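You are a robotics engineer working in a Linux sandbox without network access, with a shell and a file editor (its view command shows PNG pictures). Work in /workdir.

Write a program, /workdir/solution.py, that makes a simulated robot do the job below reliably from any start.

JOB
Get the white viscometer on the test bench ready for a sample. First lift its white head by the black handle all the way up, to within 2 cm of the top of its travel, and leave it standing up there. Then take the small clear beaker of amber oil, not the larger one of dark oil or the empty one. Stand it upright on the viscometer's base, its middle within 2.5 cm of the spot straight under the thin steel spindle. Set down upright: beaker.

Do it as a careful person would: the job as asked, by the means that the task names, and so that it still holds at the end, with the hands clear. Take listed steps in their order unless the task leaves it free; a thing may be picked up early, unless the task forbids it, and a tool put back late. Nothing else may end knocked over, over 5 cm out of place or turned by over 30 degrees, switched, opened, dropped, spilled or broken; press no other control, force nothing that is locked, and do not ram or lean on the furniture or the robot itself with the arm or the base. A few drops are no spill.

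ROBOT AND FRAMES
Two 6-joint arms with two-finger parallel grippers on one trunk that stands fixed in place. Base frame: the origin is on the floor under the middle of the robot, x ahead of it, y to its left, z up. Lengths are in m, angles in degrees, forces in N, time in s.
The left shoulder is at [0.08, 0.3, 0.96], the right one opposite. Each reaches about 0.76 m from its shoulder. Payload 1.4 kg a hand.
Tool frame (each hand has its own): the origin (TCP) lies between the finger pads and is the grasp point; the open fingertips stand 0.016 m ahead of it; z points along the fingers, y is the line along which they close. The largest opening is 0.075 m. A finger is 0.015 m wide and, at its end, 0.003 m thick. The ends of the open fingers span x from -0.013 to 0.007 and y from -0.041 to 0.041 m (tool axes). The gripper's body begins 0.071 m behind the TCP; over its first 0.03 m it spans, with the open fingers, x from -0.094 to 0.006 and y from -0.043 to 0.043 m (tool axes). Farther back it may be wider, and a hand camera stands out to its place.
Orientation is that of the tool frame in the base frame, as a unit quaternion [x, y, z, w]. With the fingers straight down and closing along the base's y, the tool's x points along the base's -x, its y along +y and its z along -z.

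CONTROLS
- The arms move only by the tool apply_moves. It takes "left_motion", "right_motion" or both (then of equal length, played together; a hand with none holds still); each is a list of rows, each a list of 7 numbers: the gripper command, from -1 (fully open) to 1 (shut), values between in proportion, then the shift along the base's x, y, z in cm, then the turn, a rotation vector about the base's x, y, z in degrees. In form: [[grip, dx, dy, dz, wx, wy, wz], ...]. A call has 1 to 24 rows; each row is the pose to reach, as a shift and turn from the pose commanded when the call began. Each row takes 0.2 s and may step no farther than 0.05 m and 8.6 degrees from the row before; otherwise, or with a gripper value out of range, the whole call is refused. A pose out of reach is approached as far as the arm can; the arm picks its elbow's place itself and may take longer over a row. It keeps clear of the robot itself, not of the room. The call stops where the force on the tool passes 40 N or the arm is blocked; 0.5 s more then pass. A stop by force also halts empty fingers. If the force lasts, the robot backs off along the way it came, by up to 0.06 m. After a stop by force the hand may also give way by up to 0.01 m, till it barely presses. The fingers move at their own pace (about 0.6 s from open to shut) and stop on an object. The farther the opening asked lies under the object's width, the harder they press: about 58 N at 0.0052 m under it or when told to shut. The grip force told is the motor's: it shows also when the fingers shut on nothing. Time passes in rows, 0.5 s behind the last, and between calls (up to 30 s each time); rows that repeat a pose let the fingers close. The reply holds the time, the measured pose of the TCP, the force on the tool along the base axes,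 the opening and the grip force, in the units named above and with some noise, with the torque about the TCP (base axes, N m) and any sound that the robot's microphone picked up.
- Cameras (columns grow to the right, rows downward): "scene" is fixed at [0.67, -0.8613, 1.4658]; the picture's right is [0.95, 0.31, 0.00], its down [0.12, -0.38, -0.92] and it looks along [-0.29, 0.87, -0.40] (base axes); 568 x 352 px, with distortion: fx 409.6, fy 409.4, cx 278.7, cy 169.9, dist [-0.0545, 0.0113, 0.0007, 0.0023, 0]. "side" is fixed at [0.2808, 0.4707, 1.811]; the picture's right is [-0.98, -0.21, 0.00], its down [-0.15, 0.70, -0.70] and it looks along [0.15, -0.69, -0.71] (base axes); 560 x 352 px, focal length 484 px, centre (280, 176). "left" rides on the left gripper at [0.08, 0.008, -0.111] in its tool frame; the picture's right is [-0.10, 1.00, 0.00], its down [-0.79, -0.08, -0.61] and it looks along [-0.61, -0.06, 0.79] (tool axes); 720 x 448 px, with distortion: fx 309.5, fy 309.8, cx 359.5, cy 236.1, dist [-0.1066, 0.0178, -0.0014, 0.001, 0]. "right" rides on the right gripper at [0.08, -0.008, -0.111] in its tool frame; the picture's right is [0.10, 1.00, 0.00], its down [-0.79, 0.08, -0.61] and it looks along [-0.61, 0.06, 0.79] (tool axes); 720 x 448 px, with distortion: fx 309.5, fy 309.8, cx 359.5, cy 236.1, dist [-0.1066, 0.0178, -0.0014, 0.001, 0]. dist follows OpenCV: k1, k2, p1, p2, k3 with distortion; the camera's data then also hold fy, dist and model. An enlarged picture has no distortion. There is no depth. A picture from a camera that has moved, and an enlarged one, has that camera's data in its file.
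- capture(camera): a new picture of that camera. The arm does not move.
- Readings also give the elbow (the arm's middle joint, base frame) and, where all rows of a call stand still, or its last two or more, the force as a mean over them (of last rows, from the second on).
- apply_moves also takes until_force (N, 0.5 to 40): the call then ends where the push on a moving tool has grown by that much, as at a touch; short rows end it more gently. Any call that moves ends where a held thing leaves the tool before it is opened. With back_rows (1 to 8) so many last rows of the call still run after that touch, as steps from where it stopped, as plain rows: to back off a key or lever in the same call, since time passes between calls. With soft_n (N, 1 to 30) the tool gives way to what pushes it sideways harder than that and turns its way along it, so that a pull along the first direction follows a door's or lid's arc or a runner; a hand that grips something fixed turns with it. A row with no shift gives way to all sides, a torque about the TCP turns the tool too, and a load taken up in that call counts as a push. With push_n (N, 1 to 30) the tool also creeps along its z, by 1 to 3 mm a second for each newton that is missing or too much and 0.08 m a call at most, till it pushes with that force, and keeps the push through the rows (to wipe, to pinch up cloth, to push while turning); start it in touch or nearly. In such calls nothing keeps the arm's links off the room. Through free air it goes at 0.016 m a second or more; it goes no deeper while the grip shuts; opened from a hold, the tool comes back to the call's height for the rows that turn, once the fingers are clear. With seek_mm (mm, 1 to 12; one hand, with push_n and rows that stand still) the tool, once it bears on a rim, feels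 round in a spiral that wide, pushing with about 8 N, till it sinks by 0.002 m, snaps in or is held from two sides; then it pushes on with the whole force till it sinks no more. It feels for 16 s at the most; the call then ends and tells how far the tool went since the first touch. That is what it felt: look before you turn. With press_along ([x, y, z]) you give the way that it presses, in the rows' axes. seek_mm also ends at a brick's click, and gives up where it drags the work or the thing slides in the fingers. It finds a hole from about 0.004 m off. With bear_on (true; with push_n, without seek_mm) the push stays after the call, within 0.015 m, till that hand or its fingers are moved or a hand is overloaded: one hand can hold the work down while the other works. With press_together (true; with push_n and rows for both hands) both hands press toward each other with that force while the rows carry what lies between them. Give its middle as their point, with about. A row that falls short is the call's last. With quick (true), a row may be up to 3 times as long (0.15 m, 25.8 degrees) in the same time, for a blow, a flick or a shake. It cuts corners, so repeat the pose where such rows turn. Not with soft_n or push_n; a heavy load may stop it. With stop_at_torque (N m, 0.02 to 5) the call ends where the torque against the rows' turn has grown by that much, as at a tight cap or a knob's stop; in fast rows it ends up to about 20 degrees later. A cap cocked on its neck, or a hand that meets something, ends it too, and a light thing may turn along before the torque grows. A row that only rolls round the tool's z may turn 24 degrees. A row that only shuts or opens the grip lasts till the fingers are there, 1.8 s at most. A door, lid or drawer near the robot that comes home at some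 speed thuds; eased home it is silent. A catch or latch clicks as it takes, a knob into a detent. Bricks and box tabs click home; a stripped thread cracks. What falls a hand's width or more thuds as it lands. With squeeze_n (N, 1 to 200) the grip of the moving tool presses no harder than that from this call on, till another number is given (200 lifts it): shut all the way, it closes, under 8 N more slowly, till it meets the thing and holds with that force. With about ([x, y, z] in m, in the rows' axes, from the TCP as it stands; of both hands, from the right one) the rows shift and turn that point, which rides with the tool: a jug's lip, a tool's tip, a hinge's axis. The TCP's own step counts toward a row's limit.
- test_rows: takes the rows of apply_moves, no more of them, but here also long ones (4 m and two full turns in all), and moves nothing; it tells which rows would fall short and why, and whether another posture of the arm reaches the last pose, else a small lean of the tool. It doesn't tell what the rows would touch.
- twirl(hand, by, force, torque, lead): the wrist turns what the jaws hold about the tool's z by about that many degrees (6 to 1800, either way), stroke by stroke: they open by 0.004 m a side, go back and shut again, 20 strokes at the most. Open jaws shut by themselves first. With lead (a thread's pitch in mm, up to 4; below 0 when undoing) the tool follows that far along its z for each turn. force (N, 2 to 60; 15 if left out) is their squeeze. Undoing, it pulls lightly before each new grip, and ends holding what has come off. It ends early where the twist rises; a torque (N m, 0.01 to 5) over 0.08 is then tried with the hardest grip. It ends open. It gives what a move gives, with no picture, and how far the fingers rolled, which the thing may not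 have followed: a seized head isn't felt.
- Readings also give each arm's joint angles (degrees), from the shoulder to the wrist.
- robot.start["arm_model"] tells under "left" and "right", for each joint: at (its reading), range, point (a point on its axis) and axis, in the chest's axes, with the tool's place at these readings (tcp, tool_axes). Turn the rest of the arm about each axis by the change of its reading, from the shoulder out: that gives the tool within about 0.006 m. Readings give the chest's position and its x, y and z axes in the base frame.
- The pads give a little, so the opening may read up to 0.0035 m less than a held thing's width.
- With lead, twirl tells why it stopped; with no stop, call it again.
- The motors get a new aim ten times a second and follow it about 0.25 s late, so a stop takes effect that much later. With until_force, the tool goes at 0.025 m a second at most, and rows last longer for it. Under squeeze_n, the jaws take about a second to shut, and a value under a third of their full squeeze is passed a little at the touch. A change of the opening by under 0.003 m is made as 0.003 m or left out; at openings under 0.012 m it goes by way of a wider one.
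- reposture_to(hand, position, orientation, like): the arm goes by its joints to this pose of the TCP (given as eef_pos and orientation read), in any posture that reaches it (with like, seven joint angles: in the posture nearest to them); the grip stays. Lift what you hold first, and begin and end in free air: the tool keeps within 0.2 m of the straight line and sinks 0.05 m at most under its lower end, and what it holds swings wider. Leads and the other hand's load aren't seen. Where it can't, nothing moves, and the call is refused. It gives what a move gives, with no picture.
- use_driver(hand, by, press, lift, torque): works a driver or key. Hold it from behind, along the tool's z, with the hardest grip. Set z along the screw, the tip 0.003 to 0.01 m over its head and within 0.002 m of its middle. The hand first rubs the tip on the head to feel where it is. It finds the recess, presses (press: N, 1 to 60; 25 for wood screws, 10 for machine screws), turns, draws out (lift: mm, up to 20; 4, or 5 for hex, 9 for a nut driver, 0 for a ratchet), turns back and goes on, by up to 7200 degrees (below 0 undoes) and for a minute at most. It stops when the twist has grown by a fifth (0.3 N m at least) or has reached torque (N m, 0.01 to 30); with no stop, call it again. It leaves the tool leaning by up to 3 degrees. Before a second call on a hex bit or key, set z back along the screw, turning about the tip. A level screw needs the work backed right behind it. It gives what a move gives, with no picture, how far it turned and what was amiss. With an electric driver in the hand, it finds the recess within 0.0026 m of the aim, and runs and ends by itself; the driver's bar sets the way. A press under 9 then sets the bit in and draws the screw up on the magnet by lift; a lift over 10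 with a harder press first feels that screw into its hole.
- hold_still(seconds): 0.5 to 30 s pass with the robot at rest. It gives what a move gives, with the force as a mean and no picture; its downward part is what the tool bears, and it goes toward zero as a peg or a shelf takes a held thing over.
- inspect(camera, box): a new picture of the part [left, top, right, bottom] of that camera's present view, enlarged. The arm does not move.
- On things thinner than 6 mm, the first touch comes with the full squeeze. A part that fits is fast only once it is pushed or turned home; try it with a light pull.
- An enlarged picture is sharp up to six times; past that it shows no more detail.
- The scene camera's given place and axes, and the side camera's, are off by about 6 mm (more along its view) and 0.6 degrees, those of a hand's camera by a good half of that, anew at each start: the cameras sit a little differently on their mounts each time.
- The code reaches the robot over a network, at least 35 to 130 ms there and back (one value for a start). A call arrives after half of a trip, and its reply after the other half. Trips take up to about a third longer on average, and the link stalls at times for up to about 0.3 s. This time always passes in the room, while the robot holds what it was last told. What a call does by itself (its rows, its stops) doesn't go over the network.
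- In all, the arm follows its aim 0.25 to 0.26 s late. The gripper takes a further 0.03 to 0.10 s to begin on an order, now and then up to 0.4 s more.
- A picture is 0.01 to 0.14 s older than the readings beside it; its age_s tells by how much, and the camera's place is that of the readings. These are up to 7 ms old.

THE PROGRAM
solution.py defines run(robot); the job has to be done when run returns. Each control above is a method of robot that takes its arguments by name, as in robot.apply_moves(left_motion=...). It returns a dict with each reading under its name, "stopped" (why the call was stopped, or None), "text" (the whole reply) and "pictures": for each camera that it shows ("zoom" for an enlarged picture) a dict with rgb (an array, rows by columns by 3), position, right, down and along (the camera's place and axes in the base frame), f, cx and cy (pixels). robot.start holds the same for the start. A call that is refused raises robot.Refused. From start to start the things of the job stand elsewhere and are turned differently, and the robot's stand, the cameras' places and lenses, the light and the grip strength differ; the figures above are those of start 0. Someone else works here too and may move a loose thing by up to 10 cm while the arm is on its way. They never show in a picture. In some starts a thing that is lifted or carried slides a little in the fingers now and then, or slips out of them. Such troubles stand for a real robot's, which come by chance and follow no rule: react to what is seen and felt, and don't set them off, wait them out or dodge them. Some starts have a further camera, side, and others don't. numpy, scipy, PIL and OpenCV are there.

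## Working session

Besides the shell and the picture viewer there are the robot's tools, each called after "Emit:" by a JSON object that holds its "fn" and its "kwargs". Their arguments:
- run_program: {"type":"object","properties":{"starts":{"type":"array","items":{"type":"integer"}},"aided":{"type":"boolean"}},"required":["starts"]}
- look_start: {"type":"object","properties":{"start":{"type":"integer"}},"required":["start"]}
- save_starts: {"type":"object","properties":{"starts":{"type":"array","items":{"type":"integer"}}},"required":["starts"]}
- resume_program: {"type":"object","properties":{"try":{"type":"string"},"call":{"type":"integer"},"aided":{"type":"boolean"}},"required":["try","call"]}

Start 0 reads:
time: 0.0
left_eef_pos: [0.3056, 0.3002, 1.0335]
left_orientation: [0.0, 1.0, -0.004, 0.002]
left_force: [-0.3, 0.4, 0.0]
left_wrist_torque: [-0.02, 0.01, 0.0]
left_gripper_width: 0.0749
left_grip_force: 0.1
left_joint angles: [-0.3, 4.7, 0.0, 87.4, 87.7, 89.5, -0.3]
left_elbow: [0.1019, 0.2999, 1.223]
right_eef_pos: [0.2403, -0.4635, 1.0346]
right_orientation: [0.003, 1.0, -0.004, 0.01]
right_force: [-0.1, -0.4, 0.3]
right_wrist_torque: [0.01, 0.0, 0.0]
right_gripper_width: 0.0749
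right_grip_force: 0.0
right_joint angles: [-36.2, 1.3, 0.0, 90.7, 86.9, 89.8, -36.0]
right_elbow: [0.081, -0.315, 1.2242]
chest position: [-0.0, -0.0, 0.9601]
chest axes: [[1.0, 0.0, 0.0], [0.0, 1.0, 0.0], [0.0, 0.0, 1.0]]
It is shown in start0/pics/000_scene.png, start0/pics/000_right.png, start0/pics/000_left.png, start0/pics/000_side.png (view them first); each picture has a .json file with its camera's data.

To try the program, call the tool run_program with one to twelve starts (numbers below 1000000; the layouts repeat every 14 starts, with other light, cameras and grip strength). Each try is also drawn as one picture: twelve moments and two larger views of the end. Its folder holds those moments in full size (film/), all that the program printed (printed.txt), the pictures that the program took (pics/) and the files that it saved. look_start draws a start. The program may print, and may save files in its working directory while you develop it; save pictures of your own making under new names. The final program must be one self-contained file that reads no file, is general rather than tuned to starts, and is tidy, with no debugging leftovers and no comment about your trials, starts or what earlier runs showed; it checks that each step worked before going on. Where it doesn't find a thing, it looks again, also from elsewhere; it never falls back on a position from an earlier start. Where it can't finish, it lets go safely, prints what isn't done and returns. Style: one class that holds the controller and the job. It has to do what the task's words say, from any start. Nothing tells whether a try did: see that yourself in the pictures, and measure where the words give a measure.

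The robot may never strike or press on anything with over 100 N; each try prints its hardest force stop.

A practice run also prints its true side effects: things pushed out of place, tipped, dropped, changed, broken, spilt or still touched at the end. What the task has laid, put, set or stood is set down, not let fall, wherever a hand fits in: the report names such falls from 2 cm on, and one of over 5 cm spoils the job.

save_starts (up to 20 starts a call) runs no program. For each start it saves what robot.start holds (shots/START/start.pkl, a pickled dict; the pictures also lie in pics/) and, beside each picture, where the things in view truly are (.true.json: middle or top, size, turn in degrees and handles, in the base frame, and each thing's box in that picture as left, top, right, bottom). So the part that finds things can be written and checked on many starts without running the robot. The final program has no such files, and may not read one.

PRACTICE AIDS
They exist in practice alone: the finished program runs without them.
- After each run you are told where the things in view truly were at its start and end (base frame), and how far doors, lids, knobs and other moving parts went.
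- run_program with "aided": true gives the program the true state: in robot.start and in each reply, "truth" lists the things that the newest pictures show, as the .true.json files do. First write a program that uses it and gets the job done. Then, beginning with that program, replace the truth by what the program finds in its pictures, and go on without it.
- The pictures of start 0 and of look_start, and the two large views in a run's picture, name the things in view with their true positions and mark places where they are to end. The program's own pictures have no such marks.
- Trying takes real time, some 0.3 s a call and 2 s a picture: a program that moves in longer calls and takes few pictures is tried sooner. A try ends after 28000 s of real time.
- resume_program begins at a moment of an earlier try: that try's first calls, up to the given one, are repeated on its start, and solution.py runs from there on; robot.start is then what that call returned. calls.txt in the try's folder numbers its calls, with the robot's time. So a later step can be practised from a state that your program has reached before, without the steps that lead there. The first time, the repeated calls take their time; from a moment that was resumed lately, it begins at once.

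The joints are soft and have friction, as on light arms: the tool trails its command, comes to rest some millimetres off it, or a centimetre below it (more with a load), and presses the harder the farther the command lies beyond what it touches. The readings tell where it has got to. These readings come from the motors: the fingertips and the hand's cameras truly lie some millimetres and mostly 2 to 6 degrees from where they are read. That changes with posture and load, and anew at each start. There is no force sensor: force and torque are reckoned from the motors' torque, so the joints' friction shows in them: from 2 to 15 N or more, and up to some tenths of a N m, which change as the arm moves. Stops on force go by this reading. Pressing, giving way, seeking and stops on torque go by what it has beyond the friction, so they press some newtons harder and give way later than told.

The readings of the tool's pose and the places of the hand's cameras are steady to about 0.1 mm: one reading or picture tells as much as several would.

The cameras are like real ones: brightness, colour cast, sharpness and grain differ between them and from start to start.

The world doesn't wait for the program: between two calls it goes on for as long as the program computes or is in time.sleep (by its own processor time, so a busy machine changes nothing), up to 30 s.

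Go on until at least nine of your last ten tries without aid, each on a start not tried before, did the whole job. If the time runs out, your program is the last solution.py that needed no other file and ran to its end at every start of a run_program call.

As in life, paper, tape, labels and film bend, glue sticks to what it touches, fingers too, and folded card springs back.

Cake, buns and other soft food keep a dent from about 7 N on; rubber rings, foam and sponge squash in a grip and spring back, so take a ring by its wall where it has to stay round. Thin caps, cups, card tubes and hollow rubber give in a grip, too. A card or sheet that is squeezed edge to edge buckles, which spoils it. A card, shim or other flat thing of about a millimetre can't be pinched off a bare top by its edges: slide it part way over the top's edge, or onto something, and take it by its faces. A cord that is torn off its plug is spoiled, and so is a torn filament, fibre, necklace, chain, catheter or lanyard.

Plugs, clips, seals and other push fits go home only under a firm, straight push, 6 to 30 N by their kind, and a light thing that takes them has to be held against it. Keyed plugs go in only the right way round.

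```bash
cd /workdir; ls -laR . | head -60; cat start0/pics/*.json; nproc; python -V; pip list 2>/dev/null | head -50
```

```text
.:
total 16
drwxr-xr-x  4 agent agent 4096 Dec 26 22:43 .
drwxr-xr-x 22 root  root  4096 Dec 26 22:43 ..
drwxr-xr-x  2 agent agent 4096 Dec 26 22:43 pics
drwxr-xr-x  3 agent agent 4096 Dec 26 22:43 start0

./pics:
total 8
drwxr-xr-x 2 agent agent 4096 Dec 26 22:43 .
drwxr-xr-x 4 agent agent 4096 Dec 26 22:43 ..

./start0:
total 12
drwxr-xr-x 3 agent agent 4096 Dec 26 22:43 .
drwxr-xr-x 4 agent agent 4096 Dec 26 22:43 ..
drwxr-xr-x 2 agent agent 4096 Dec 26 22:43 pics

./start0/pics:
total 1480
drwxr-xr-x 2 agent agent   4096 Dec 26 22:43 .
drwxr-xr-x 3 agent agent   4096 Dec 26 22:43 ..
-rw-r--r-- 1 agent agent    276 Jan  1  1970 000_left.json
-rw-r--r-- 1 agent agent 447918 Jan  1  1970 000_left.png
-rw-r--r-- 1 agent agent    278 Jan  1  1970 000_right.json
-rw-r--r-- 1 agent agent 433985 Jan  1  1970 000_right.png
-rw-r--r-- 1 agent agent    273 Jan  1  1970 000_scene.json
-rw-r--r-- 1 agent agent 319083 Jan  1  1970 000_scene.png
-rw-r--r-- 1 agent agent    198 Jan  1  1970 000_side.json
-rw-r--r-- 1 agent agent 286460 Jan  1  1970 000_side.png
{"position": [0.2246, 0.309, 1.1451], "right": [0.0971, 0.9952, -0.0077], "down": [0.785, -0.0718, 0.6153], "along": [0.6119, -0.0658, -0.7882], "f": 309.5, "cx": 359.5, "cy": 236.1, "fy": 309.8, "dist": [-0.1066, 0.0178, -0.0014, 0.001, 0], "model": "radial", "age_s": 0.029}{"position": [0.1579, -0.4701, 1.1439], "right": [-0.0929, 0.9956, -0.0108], "down": [0.7763, 0.0792, 0.6254], "along": [0.6235, 0.0497, -0.7802], "f": 309.5, "cx": 359.5, "cy": 236.1, "fy": 309.8, "dist": [-0.1066, 0.0178, -0.0014, 0.001, 0], "model": "radial", "age_s": 0.026}{"position": [0.67, -0.8613, 1.4658], "right": [0.9499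, 0.3124, 0.0], "down": [0.1246, -0.3789, -0.917], "along": [-0.2865, 0.8711, -0.3989], "f": 409.6, "cx": 278.7, "cy": 169.9, "fy": 409.4, "dist": [-0.0545, 0.0113, 0.0007, 0.0023, 0], "model": "radial", "age_s": 0.069}{"position": [0.2808, 0.4707, 1.811], "right": [-0.9785, -0.2062, 0.0], "down": [-0.1465, 0.6954, -0.7035], "along": [0.1451, -0.6884, -0.7107], "f": 483.6, "cx": 280.0, "cy": 176.0, "age_s": 0.091}2
Python 3.13.15
```

View /workdir/start0/pics/000_scene.png

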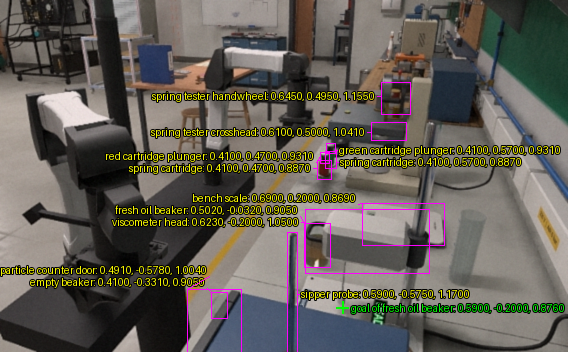

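View /workdir/start0/pics/000_right.png

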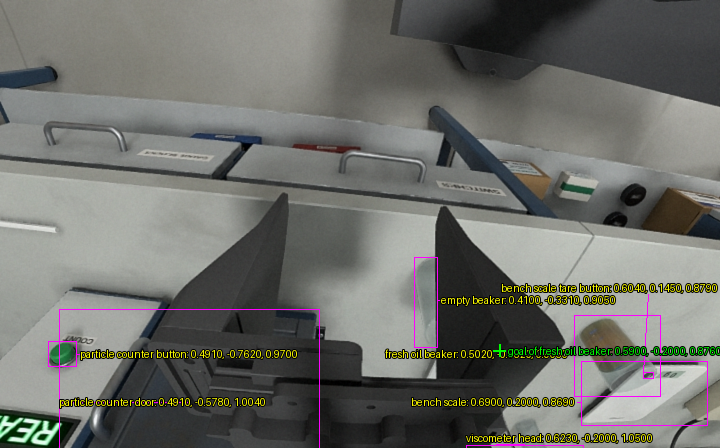

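View /workdir/start0/pics/000_left.png

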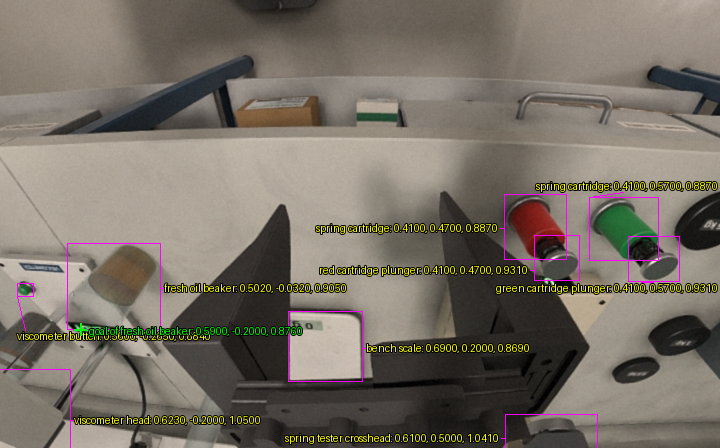

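View /workdir/start0/pics/000_side.png

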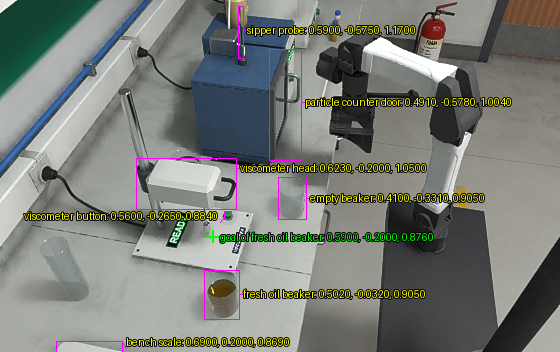

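Emit:
{"fn": "save_starts", "kwargs": {"starts": [0,1,2,3,4,5,6,7,8,9,10,11,12,13]}}

```text
shots/0: start.pkl, pics/000_scene.true.json, pics/000_right.true.json, pics/000_left.true.json, pics/000_side.true.json
shots/1: start.pkl, pics/000_scene.true.json, pics/000_right.true.json, pics/000_left.true.json, pics/000_side.true.json
shots/2: start.pkl, pics/000_scene.true.json, pics/000_right.true.json, pics/000_left.true.json, pics/000_side.true.json
shots/3: start.pkl, pics/000_scene.true.json, pics/000_right.true.json, pics/000_left.true.json, pics/000_side.true.json
shots/4: start.pkl, pics/000_scene.true.json, pics/000_right.true.json, pics/000_left.true.json, pics/000_side.true.json
shots/5: start.pkl, pics/000_scene.true.json, pics/000_right.true.json, pics/000_left.true.json, pics/000_side.true.json
shots/6: start.pkl, pics/000_scene.true.json, pics/000_right.true.json, pics/000_left.true.json, pics/000_side.true.json
shots/7: start.pkl, pics/000_scene.true.json, pics/000_right.true.json, pics/000_left.true.json, pics/000_side.true.json
shots/8: start.pkl, pics/000_scene.true.json, pics/000_right.true.json, pics/000_left.true.json, pics/000_side.true.json
shots/9: start.pkl, pics/000_scene.true.json, pics/000_right.true.json, pics/000_left.true.json, pics/000_side.true.json
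shots/10: start.pkl, pics/000_scene.true.json, pics/000_right.true.json, pics/000_left.true.json, pics/000_side.true.json
shots/11: start.pkl, pics/000_scene.true.json, pics/000_right.true.json, pics/000_left.true.json, pics/000_side.true.json
shots/12: start.pkl, pics/000_scene.true.json, pics/000_right.true.json, pics/000_left.true.json, pics/000_side.true.json
shots/13: start.pkl, pics/000_scene.true.json, pics/000_right.true.json, pics/000_left.true.json, pics/000_side.true.json
```

```bash
cd /workdir; ls shots/0 shots/0/pics; cat shots/0/pics/000_side.true.json; echo; python -c "
import pickle
s=pickle.load(open('shots/0/start.pkl','rb'))
for k,v in s.items():
    if k=='pictures':
        for c,p in v.items(): print(c,{a:(b if a!='rgb' else b.shape) for a,b in p.items()})
    else: print(k,':',v)
"; python -c "
import cv2,scipy,numpy,PIL;print(cv2.__version__,scipy.__version__,numpy.__version__,PIL.__version__)
import matplotlib"; free -g
```

```text
shots/0:
pics
start.pkl

shots/0/pics:
000_left.json
000_left.png
000_left.true.json
000_right.json
000_right.png
000_right.true.json
000_scene.json
000_scene.png
000_scene.true.json
000_side.json
000_side.png
000_side.true.json
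{"time_s": 0.0, "things": [{"name": "viscometer head", "centre": [0.623, -0.2, 1.05], "handles": [[0.518, -0.2, 1.05]], "moves": "slides", "axis": [0.0, 0.0, -1.0], "now": 0.105, "shut_open": [0.0, 0.105], "box": [136, 158, 236, 209]}, {"name": "fresh oil beaker", "centre": [0.502, -0.032, 0.905], "size": [0.068, 0.066, 0.09], "yaw": -28.0, "tilt": 0, "foot_top_z": [0.86, 0.95], "box": [204, 270, 239, 319]}, {"name": "viscometer pad", "top": [0.59, -0.2, 0.876], "size": [0.08, 0.08], "yaw": 90.0}, {"name": "red cartridge plunger", "centre": [0.41, 0.47, 0.931], "moves": "slides", "axis": [0.0, 0.0, -1.0], "now": -0.0, "shut_open": [0.0, 0.026]}, {"name": "empty beaker", "centre": [0.41, -0.331, 0.905], "size": [0.068, 0.066, 0.09], "yaw": -90.0, "tilt": 0, "foot_top_z": [0.86, 0.95], "box": [278, 177, 306, 219]}, {"name": "spring cartridge", "centre": [0.41, 0.47, 0.887], "size": [0.047, 0.047, 0.055], "yaw": -90.0, "tilt": 0, "foot_top_z": [0.86, 0.915]}, {"name": "particle counter door", "centre": [0.491, -0.578, 1.004], "handles": [[0.454, -0.659, 1.004]], "moves": "turns", "axis": [0.0, 0.0, -1.0], "pivot": [0.486, -0.482, 0.86], "now": 0.0, "shut_open": [0.0, 110.0], "box": [269, 49, 301, 160]}, {"name": "green cartridge plunger", "centre": [0.41, 0.57, 0.931], "moves": "slides", "axis": [0.0, 0.0, -1.0], "now": -0.0, "shut_open": [0.0, 0.026]}, {"name": "spring cartridge", "centre": [0.41, 0.57, 0.887], "size": [0.047, 0.047, 0.055], "yaw": -90.0, "tilt": 0, "foot_top_z": [0.86, 0.915]}, {"name": "spring tester crosshead", "centre": [0.61, 0.5, 1.041], "moves": "slides", "axis": [0.0, 0.0, -1.0], "now": 0.0, "shut_open": [0.0, 0.06]}, {"name": "bench scale tare button", "centre": [0.604, 0.145, 0.879], "handles": [[0.604, 0.145, 0.881]], "moves": "slides", "axis":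 [0.0, 0.0, -1.0], "now": -0.0, "shut_open": [0.0, 0.002]}, {"name": "sipper probe", "centre": [0.59, -0.575, 1.17], "moves": "slides", "axis": [0.0, 0.0, -1.0], "now": 0.0, "shut_open": [0.0, 0.155], "box": [238, 6, 243, 58]}, {"name": "viscometer button", "centre": [0.56, -0.265, 0.884], "handles": [[0.56, -0.265, 0.89]], "moves": "slides", "axis": [0.0, 0.0, -1.0], "now": -0.0, "shut_open": [0.0, 0.005], "box": [224, 211, 231, 219]}, {"name": "particle counter button", "centre": [0.491, -0.762, 0.97], "handles": [[0.485, -0.762, 0.97]], "moves": "slides", "axis": [1.0, 0.0, 0.0], "now": -0.0, "shut_open": [0.0, 0.005]}, {"name": "spring tester handwheel", "centre": [0.645, 0.495, 1.155], "handles": [[0.61, 0.458, 1.155]], "moves": "turns", "axis": [1.0, 0.0, 0.0], "pivot": [0.67, 0.5, 1.155], "now": 0.0, "shut_open": [0.0, 1080.0]}, {"name": "bench scale", "centre": [0.69, 0.2, 0.869], "size": [0.17, 0.22, 0.018], "yaw": -90.0, "tilt": 0, "foot_top_z": [0.86, 0.878], "box": [56, 341, 122, 352]}]}
stopped : None
text : time: 0.0
left_eef_pos: [0.3056, 0.3002, 1.0335]
left_orientation: [0.0, 1.0, -0.004, 0.002]
left_force: [-0.3, 0.4, 0.0]
left_wrist_torque: [-0.02, 0.01, 0.0]
left_gripper_width: 0.0749
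left_grip_force: 0.1
left_joint angles: [-0.3, 4.7, 0.0, 87.4, 87.7, 89.5, -0.3]
left_elbow: [0.1019, 0.2999, 1.223]
right_eef_pos: [0.2403, -0.4635, 1.0346]
right_orientation: [0.003, 1.0, -0.004, 0.01]
right_force: [-0.1, -0.4, 0.3]
right_wrist_torque: [0.01, 0.0, 0.0]
right_gripper_width: 0.0749
right_grip_force: 0.0
right_joint angles: [-36.2, 1.3, 0.0, 90.7, 86.9, 89.8, -36.0]
right_elbow: [0.081, -0.315, 1.2242]
chest position: [-0.0, -0.0, 0.9601]
chest axes: [[1.0, 0.0, 0.0], [0.0, 1.0, 0.0], [0.0, 0.0, 1.0]]
time : 0.0
left_eef_pos : [0.3056, 0.3002, 1.0335]
left_orientation : [0.0, 1.0, -0.004, 0.002]
left_force : [-0.3, 0.4, 0.0]
left_wrist_torque : [-0.02, 0.01, 0.0]
left_gripper_width : 0.0749
left_grip_force : 0.1
left_joint angles : [-0.3, 4.7, 0.0, 87.4, 87.7, 89.5, -0.3]
left_elbow : [0.1019, 0.2999, 1.223]
right_eef_pos : [0.2403, -0.4635, 1.0346]
right_orientation : [0.003, 1.0, -0.004, 0.01]
right_force : [-0.1, -0.4, 0.3]
right_wrist_torque : [0.01, 0.0, 0.0]
right_gripper_width : 0.0749
right_grip_force : 0.0
right_joint angles : [-36.2, 1.3, 0.0, 90.7, 86.9, 89.8, -36.0]
right_elbow : [0.081, -0.315, 1.2242]
chest position : [-0.0, -0.0, 0.9601]
chest axes : [[1.0, 0.0, 0.0], [0.0, 1.0, 0.0], [0.0, 0.0, 1.0]]
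scene {'position': array([ 0.67  , -0.8613,  1.4658]), 'right': array([0.9499, 0.3124, 0.    ]), 'down': array([ 0.1246, -0.3789, -0.917 ]), 'along': array([-0.2865,  0.8711, -0.3989]), 'f': 409.6, 'cx': 278.7, 'cy': 169.9, 'fy': 409.4, 'dist': array([-0.0545,  0.0113,  0.0007,  0.0023,  0.    ]), 'model': 'radial', 'age_s': 0.069, 'rgb': (352, 568, 3)}
right {'position': array([ 0.1579, -0.4701,  1.1439]), 'right': array([-0.0929,  0.9956, -0.0108]), 'down': array([0.7763, 0.0792, 0.6254]), 'along': array([ 0.6235,  0.0497, -0.7802]), 'f': 309.5, 'cx': 359.5, 'cy': 236.1, 'fy': 309.8, 'dist': array([-0.1066,  0.0178, -0.0014,  0.001 ,  0.    ]), 'model': 'radial', 'age_s': 0.026, 'rgb': (448, 720, 3)}
left {'position': array([0.2246, 0.309 , 1.1451]), 'right': array([ 0.0971,  0.9952, -0.0077]), 'down': array([ 0.785 , -0.0718,  0.6153]), 'along': array([ 0.6119, -0.0658, -0.7882]), 'f': 309.5, 'cx': 359.5, 'cy': 236.1, 'fy': 309.8, 'dist': array([-0.1066,  0.0178, -0.0014,  0.001 ,  0.    ]), 'model': 'radial', 'age_s': 0.029, 'rgb': (448, 720, 3)}
side {'position': array([0.2808, 0.4707, 1.811 ]), 'right': array([-0.9785, -0.2062,  0.    ]), 'down': array([-0.1465,  0.6954, -0.7035]), 'along': array([ 0.1451, -0.6884, -0.7107]), 'f': 483.6, 'cx': 280.0, 'cy': 176.0, 'age_s': 0.091, 'rgb': (352, 560, 3)}
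arm_model : {'left': {'at': [-0.27, 4.7, 0.0, 87.4, 87.67, 89.55, -0.25], 'range': [[-148.0, 173.0], [-88.0, 118.0], [0.0, 0.0], [2.0, 175.0], [-88.0, 88.0], [2.0, 178.0], [-118.0, 118.0]], 'point': [[0.06, 0.3, -0.0409], [0.08, 0.3001, 0.0], [0.08, 0.3001, 0.0], [0.1016, 0.3002, 0.2631], [0.3487, 0.3014, 0.3141], [0.3885, 0.3016, 0.2403], [0.3491, 0.3011, 0.2048]], 'axis': [[0.0, 0.0, -1.0], [-0.0048, 1.0, 0.0], [0.0, 0.0, 0.0], [-0.0048, 1.0, 0.0], [-0.0048, 1.0, 0.0], [1.0, 0.0048, 0.0041], [-0.0041, 0.0079, 1.0]], 'slides': [False, False, False, False, False, False, False], 'tcp': [0.3056, 0.3001, 0.0736], 'tool_axes': [[-1.0, -0.0004, -0.0041], [-0.0004, 1.0, -0.0079], [0.0041, -0.0079, -1.0]]}, 'right': {'at': [-36.24, 1.25, 0.0, 90.71, 86.87, 89.77, -35.97], 'range': [[-148.0, 173.0], [-88.0, 118.0], [0.0, 0.0], [2.0, 175.0], [-88.0, 88.0], [2.0, 178.0], [-118.0, 118.0]], 'point': [[0.06, -0.3, -0.0409], [0.0761, -0.3118, 0.0], [0.0761, -0.3118, 0.0], [0.0808, -0.3152, 0.2639], [0.2799, -0.4612, 0.3155], [0.313, -0.4854, 0.2424], [0.2818, -0.4624, 0.2063]], 'axis': [[0.0, 0.0, 1.0], [0.5912, 0.8066, 0.0], [0.0, 0.0, 0.0], [0.5912, 0.8066, 0.0], [0.5912, 0.8066, 0.0], [-0.8064, 0.591, -0.0205], [0.0189, -0.0089, -0.9998]], 'slides': [False, False, False, False, False, False, False], 'tcp': [0.2403, -0.4634, 0.0745], 'tool_axes': [[-0.9998, 0.0046, -0.0189], [0.0048, 1.0, -0.0088], [0.0189, -0.0089, -0.9998]]}}
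4.12.0 1.16.1 2.3.5 12.3.0
               total        used        free      shared  buff/cache   available
Mem:               3           0           3           0           0           3
Swap:              0           0           0Traceback (most recent call last):
  File "<string>", line 3, in <module>
    import matplotlib
ModuleNotFoundError: No module named 'matplotlib'
```

```bash
cd /workdir; cat > tools.py <<'E'
import pickle, json, glob, numpy as np, cv2
def load(n): return pickle.load(open(f'shots/{n}/start.pkl','rb'))
def truth(n):
    T={}
    for f in glob.glob(f'shots/{n}/pics/*.true.json'):
        for t in json.load(open(f))['things']:
            T.setdefault(t['name'],t)
    return T
E
python -c "
from tools import *
for n in range(14):
    s=load(n);T=truth(n)
    print(n,list(s['pictures']),s['left_eef_pos'],s['right_eef_pos'],s['chest position'], s['pictures']['scene']['position'],s['pictures']['scene']['rgb'].shape, s['pictures']['left']['rgb'].shape)
    for k,t in T.items():
        if 'visco' in k or 'beaker' in k: print('    ',k,t.get('centre',t.get('top')),t.get('handles',''),t.get('size',''),t.get('yaw',''),t.get('now',''),t.get('shut_open',''))
    print('    ',[k for k in T if not('visco' in k or 'beaker' in k)])
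"
python -c "
from tools import *
for cam in ['scene','side']:
  ims=[]
  for n in range(14):
    s=load(n)
    if cam in s['pictures']:
        im=cv2.resize(s['pictures'][cam]['rgb'],(568,352)); cv2.putText(im,str(n),(5,25),0,1,(255,0,0),2); ims.append(im)
  while len(ims)%3: ims.append(ims[0]*0)
  M=np.vstack([np.hstack(ims[i:i+3]) for i in range(0,len(ims),3)])
  cv2.imwrite(f'pics/all_{cam}.png',M[...,::-1])
"
```

```text
0 ['scene', 'right', 'left', 'side'] [0.3056, 0.3002, 1.0335] [0.2403, -0.4635, 1.0346] [-0.0, -0.0, 0.9601] [ 0.67   -0.8613  1.4658] (352, 568, 3) (448, 720, 3)
     viscometer head [0.623, -0.2, 1.05] [[0.518, -0.2, 1.05]]   0.105 [0.0, 0.105]
     fresh oil beaker [0.502, -0.032, 0.905]  [0.068, 0.066, 0.09] -28.0  
     viscometer pad [0.59, -0.2, 0.876]  [0.08, 0.08] 90.0  
     empty beaker [0.41, -0.331, 0.905]  [0.068, 0.066, 0.09] -90.0  
     viscometer button [0.56, -0.265, 0.884] [[0.56, -0.265, 0.89]]   -0.0 [0.0, 0.005]
     ['red cartridge plunger', 'spring cartridge', 'particle counter door', 'green cartridge plunger', 'spring tester crosshead', 'bench scale tare button', 'sipper probe', 'particle counter button', 'spring tester handwheel', 'bench scale']
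1 ['scene', 'right', 'left', 'side'] [0.3983, 0.3023, 0.8854] [0.3063, -0.3024, 0.8845] [0.0, 0.0, 0.96] [ 0.7153 -0.7289  1.4365] (352, 568, 3) (448, 720, 3)
     viscometer head [0.623, -0.1, 1.05] [[0.518, -0.1, 1.05]]   0.105 [0.0, 0.105]
     fresh oil beaker [0.405, -0.022, 0.905]  [0.068, 0.066, 0.09] 43.0  
     viscometer pad [0.59, -0.1, 0.876]  [0.08, 0.08] 90.0  
     empty beaker [0.445, -0.28, 0.905]  [0.068, 0.066, 0.09] -90.0  
     viscometer button [0.56, -0.165, 0.884] [[0.56, -0.165, 0.89]]   -0.0 [0.0, 0.005]
     viscometer spindle [0.59, -0.1, 0.919]    0.0 [0.0, 360.0]
     used oil beaker [0.725, -0.3, 0.915]  [0.08, 0.078, 0.11] -90.0  
     ['bench scale tare button', 'pressure switch', 'spring cartridge', 'particle counter door', 'bench scale', 'switches drawer', 'spring tester crosshead']
2 ['scene', 'right', 'left', 'side'] [0.3055, 0.3024, 1.0333] [0.2369, -0.4632, 1.0347] [0.0, 0.0, 0.96] [0.6929 0.7153 1.3996] (352, 568, 3) (448, 720, 3)
     viscometer head [0.623, -0.2, 1.05] [[0.518, -0.2, 1.05]]   0.105 [0.0, 0.105]
     fresh oil beaker [0.449, 0.035, 0.905]  [0.068, 0.066, 0.09] -26.0  
     viscometer pad [0.59, -0.2, 0.876]  [0.08, 0.08] 90.0  
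     empty beaker [0.41, -0.323, 0.905]  [0.068, 0.066, 0.09] -90.0  
     viscometer button [0.56, -0.265, 0.884] [[0.56, -0.265, 0.89]]   -0.0 [0.0, 0.005]
     ['red cartridge plunger', 'spring cartridge', 'particle counter door', 'green cartridge plunger', 'spring tester crosshead', 'bench scale tare button', 'sipper probe', 'particle counter button', 'spring tester handwheel', 'bench scale']
3 ['scene', 'right', 'left', 'side'] [0.3979, 0.2974, 0.8854] [0.3967, -0.2997, 0.8847] [0.0, 0.0001, 0.9601] [0.7537 0.7877 1.2669] (352, 568, 3) (448, 720, 3)
     viscometer head [0.723, 0.05, 1.05] [[0.618, 0.05, 1.05]]   0.105 [0.0, 0.105]
     fresh oil beaker [0.474, 0.14, 0.905]  [0.068, 0.066, 0.09] -41.0  
     viscometer pad [0.69, 0.05, 0.876]  [0.08, 0.08] 90.0  
     empty beaker [0.553, -0.13, 0.905]  [0.068, 0.066, 0.09] -90.0  
     viscometer spindle [0.69, 0.05, 0.919]    0.0 [0.0, 360.0]
     viscometer button [0.66, -0.015, 0.884] [[0.66, -0.015, 0.89]]   -0.0 [0.0, 0.005]
     ['particle counter door', 'pressure switch', 'aluminium test block', 'switches drawer', 'stirring rod', 'sipper probe', 'bench scale', 'gauge blocks drawer']
4 ['scene', 'right', 'left', 'side'] [0.3968, 0.2989, 0.8865] [0.3984, -0.2989, 0.8843] [0.0, 0.0001, 0.9601] [ 0.3449 -0.7797  1.466 ] (352, 568, 3) (448, 720, 3)
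     viscometer head [0.773, -0.05, 1.05] [[0.668, -0.05, 1.05]]   0.105 [0.0, 0.105]
     fresh oil beaker [0.64, 0.081, 0.905]  [0.068, 0.066, 0.09] 55.0  
     viscometer pad [0.74, -0.05, 0.876]  [0.08, 0.08] 90.0  
     empty beaker [0.617, -0.23, 0.905]  [0.068, 0.066, 0.09] -90.0  
     viscometer button [0.71, -0.115, 0.884] [[0.71, -0.115, 0.89]]   -0.0 [0.0, 0.005]
     viscometer spindle [0.74, -0.05, 0.919]    0.0 [0.0, 360.0]
     ['particle counter door', 'pressure switch', 'switches drawer', 'bench scale tare button', 'spring cartridge', 'aluminium test block', 'bench scale']
5 ['scene', 'right', 'left', 'side'] [0.3058, 0.3002, 0.8849] [0.3073, -0.2982, 0.8845] [-0.0001, -0.0, 0.96] [0.1857 1.1141 1.5399] (352, 568, 3) (448, 720, 3)
     viscometer head [0.673, 0.05, 1.05] [[0.568, 0.05, 1.05]]   0.105 [0.0, 0.105]
     fresh oil beaker [0.434, 0.219, 0.905]  [0.068, 0.066, 0.09] -124.0  
     viscometer pad [0.64, 0.05, 0.876]  [0.08, 0.08] 90.0  
     empty beaker [0.46, -0.096, 0.905]  [0.068, 0.066, 0.09] -90.0  
     viscometer button [0.61, -0.015, 0.884] [[0.61, -0.015, 0.89]]   -0.0 [0.0, 0.005]
     viscometer spindle [0.64, 0.05, 0.919]    0.0 [0.0, 360.0]
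     ['particle counter door', 'bench scale tare button', 'aluminium test block', 'switches drawer', 'stirring rod', 'sipper probe', 'spring cartridge', 'red cartridge plunger']
6 ['scene', 'right', 'left', 'side'] [0.3961, 0.299, 0.885] [0.3975, -0.2974, 0.8845] [-0.0001, -0.0, 0.9602] [0.77   1.1232 1.5116] (352, 568, 3) (448, 720, 3)
     viscometer head [0.773, -0.05, 1.05] [[0.668, -0.05, 1.05]]   0.105 [0.0, 0.105]
     fresh oil beaker [0.52, 0.044, 0.905]  [0.068, 0.066, 0.09] 89.0  
     viscometer pad [0.74, -0.05, 0.876]  [0.08, 0.08] 90.0  
     empty beaker [0.608, -0.23, 0.905]  [0.068, 0.066, 0.09] -90.0  
     viscometer button [0.71, -0.115, 0.884] [[0.71, -0.115, 0.89]]   -0.0 [0.0, 0.005]
     viscometer spindle [0.74, -0.05, 0.919]    0.0 [0.0, 360.0]
     ['particle counter door', 'pressure switch', 'switches drawer', 'bench scale tare button', 'spring cartridge', 'aluminium test block', 'bench scale']
7 ['scene', 'right', 'left', 'side'] [0.3933, 0.3027, 0.8875] [0.3053, -0.3002, 0.8839] [-0.0, -0.0001, 0.96] [0.5974 0.8389 1.4505] (352, 568, 3) (448, 720, 3)
     viscometer head [0.773, -0.05, 1.05] [[0.668, -0.05, 1.05]]   0.105 [0.0, 0.105]
     fresh oil beaker [0.519, -0.016, 0.905]  [0.068, 0.066, 0.09] 135.0  
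     viscometer pad [0.74, -0.05, 0.876]  [0.08, 0.08] 90.0  
     empty beaker [0.518, -0.23, 0.905]  [0.068, 0.066, 0.09] -90.0  
     viscometer button [0.71, -0.115, 0.884] [[0.71, -0.115, 0.89]]   -0.0 [0.0, 0.005]
     ['spring cartridge', 'red cartridge plunger', 'particle counter door', 'pressure switch', 'switches drawer']
8 ['scene', 'right', 'left', 'side'] [0.3968, 0.3, 0.8849] [0.3983, -0.2976, 0.8843] [0.0001, -0.0, 0.9601] [0.837  0.7965 1.3107] (352, 568, 3) (448, 720, 3)
     viscometer head [0.773, -0.05, 1.05] [[0.668, -0.05, 1.05]]   0.105 [0.0, 0.105]
     fresh oil beaker [0.561, 0.041, 0.905]  [0.068, 0.066, 0.09] 174.0  
     viscometer pad [0.74, -0.05, 0.876]  [0.08, 0.08] 90.0  
     empty beaker [0.56, -0.258, 0.905]  [0.068, 0.066, 0.09] -90.0  
     viscometer button [0.71, -0.115, 0.884] [[0.71, -0.115, 0.89]]   -0.0 [0.0, 0.005]
     viscometer spindle [0.74, -0.05, 0.919]    0.0 [0.0, 360.0]
     used oil beaker [0.84, -0.278, 0.915]  [0.08, 0.078, 0.11] -90.0  
     ['particle counter door', 'pressure switch', 'switches drawer', 'bench scale tare button', 'spring cartridge', 'aluminium test block', 'bench scale']
9 ['scene', 'right', 'left', 'side'] [0.3974, 0.3026, 0.8856] [0.3048, -0.3002, 0.8846] [0.0001, 0.0002, 0.96] [ 0.4358 -0.8544  1.4151] (352, 568, 3) (448, 720, 3)
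     viscometer head [0.773, -0.05, 1.05] [[0.668, -0.05, 1.05]]   0.105 [0.0, 0.105]
     fresh oil beaker [0.581, 0.101, 0.905]  [0.068, 0.066, 0.09] -34.0  
     viscometer pad [0.74, -0.05, 0.876]  [0.08, 0.08] 90.0  
     empty beaker [0.511, -0.23, 0.905]  [0.068, 0.066, 0.09] -90.0  
     viscometer button [0.71, -0.115, 0.884] [[0.71, -0.115, 0.89]]   -0.0 [0.0, 0.005]
     ['spring cartridge', 'bench scale tare button', 'red cartridge plunger', 'particle counter door', 'pressure switch', 'switches drawer', 'bench scale']
10 ['scene', 'right', 'left', 'side'] [0.3963, 0.2998, 0.8847] [0.3996, -0.2996, 0.8843] [-0.0, -0.0, 0.9598] [0.361  0.7738 1.4929] (352, 568, 3) (448, 720, 3)
     viscometer head [0.773, -0.05, 1.05] [[0.668, -0.05, 1.05]]   0.105 [0.0, 0.105]
     fresh oil beaker [0.617, -0.05, 0.905]  [0.068, 0.066, 0.09] 89.0  
     viscometer pad [0.74, -0.05, 0.876]  [0.08, 0.08] 90.0  
     empty beaker [0.587, -0.23, 0.905]  [0.068, 0.066, 0.09] -90.0  
     viscometer button [0.71, -0.115, 0.884] [[0.71, -0.115, 0.89]]   -0.0 [0.0, 0.005]
     viscometer spindle [0.74, -0.05, 0.919]    0.0 [0.0, 360.0]
     ['particle counter door', 'pressure switch', 'switches drawer', 'spring cartridge', 'red cartridge plunger', 'particle counter button', 'aluminium test block', 'bench scale']
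11 ['scene', 'right', 'left', 'side'] [0.3082, 0.2996, 0.8858] [0.3072, -0.2974, 0.8845] [0.0002, 0.0, 0.9601] [0.7376 0.8398 1.3378] (352, 568, 3) (448, 720, 3)
     viscometer head [0.673, 0.05, 1.05] [[0.568, 0.05, 1.05]]   0.105 [0.0, 0.105]
     fresh oil beaker [0.463, 0.312, 0.905]  [0.068, 0.066, 0.09] -112.0  
     viscometer pad [0.64, 0.05, 0.876]  [0.08, 0.08] 90.0  
     empty beaker [0.46, -0.058, 0.905]  [0.068, 0.066, 0.09] -90.0  
     viscometer button [0.61, -0.015, 0.884] [[0.61, -0.015, 0.89]]   -0.0 [0.0, 0.005]
     viscometer spindle [0.64, 0.05, 0.919]    0.0 [0.0, 360.0]
     ['particle counter door', 'bench scale tare button', 'aluminium test block', 'switches drawer', 'stirring rod', 'sipper probe']
12 ['scene', 'right', 'left', 'side'] [0.3977, 0.2989, 0.8846] [0.394, -0.2977, 0.8844] [0.0001, 0.0, 0.9599] [0.7631 0.8062 1.3768] (352, 568, 3) (448, 720, 3)
     viscometer head [0.773, 0.05, 1.05] [[0.668, 0.05, 1.05]]   0.105 [0.0, 0.105]
     fresh oil beaker [0.568, 0.031, 0.905]  [0.068, 0.066, 0.09] -28.0  
     viscometer pad [0.74, 0.05, 0.876]  [0.08, 0.08] 90.0  
     empty beaker [0.518, -0.13, 0.905]  [0.068, 0.066, 0.09] -90.0  
     viscometer button [0.71, -0.015, 0.884] [[0.71, -0.015, 0.89]]   -0.0 [0.0, 0.005]
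     viscometer spindle [0.74, 0.05, 0.919]    0.0 [0.0, 360.0]
     used oil beaker [0.798, -0.15, 0.915]  [0.08, 0.078, 0.11] -90.0  
     ['particle counter door', 'pressure switch', 'aluminium test block', 'switches drawer', 'stirring rod', 'sipper probe']
13 ['scene', 'right', 'left', 'side'] [0.3981, 0.3029, 0.8861] [0.3985, -0.3, 0.8843] [0.0001, 0.0001, 0.96] [0.9128 0.7123 1.4208] (352, 568, 3) (448, 720, 3)
     viscometer head [0.773, -0.05, 1.05] [[0.668, -0.05, 1.05]]   0.105 [0.0, 0.105]
     fresh oil beaker [0.516, 0.122, 0.905]  [0.068, 0.066, 0.09] 61.0  
     viscometer pad [0.74, -0.05, 0.876]  [0.08, 0.08] 90.0  
     empty beaker [0.56, -0.182, 0.905]  [0.068, 0.066, 0.09] -90.0  
     viscometer button [0.71, -0.115, 0.884] [[0.71, -0.115, 0.89]]   -0.0 [0.0, 0.005]
     viscometer spindle [0.74, -0.05, 0.919]    0.0 [0.0, 360.0]
     ['particle counter door', 'switches drawer', 'spring cartridge', 'aluminium test block', 'bench scale']
```

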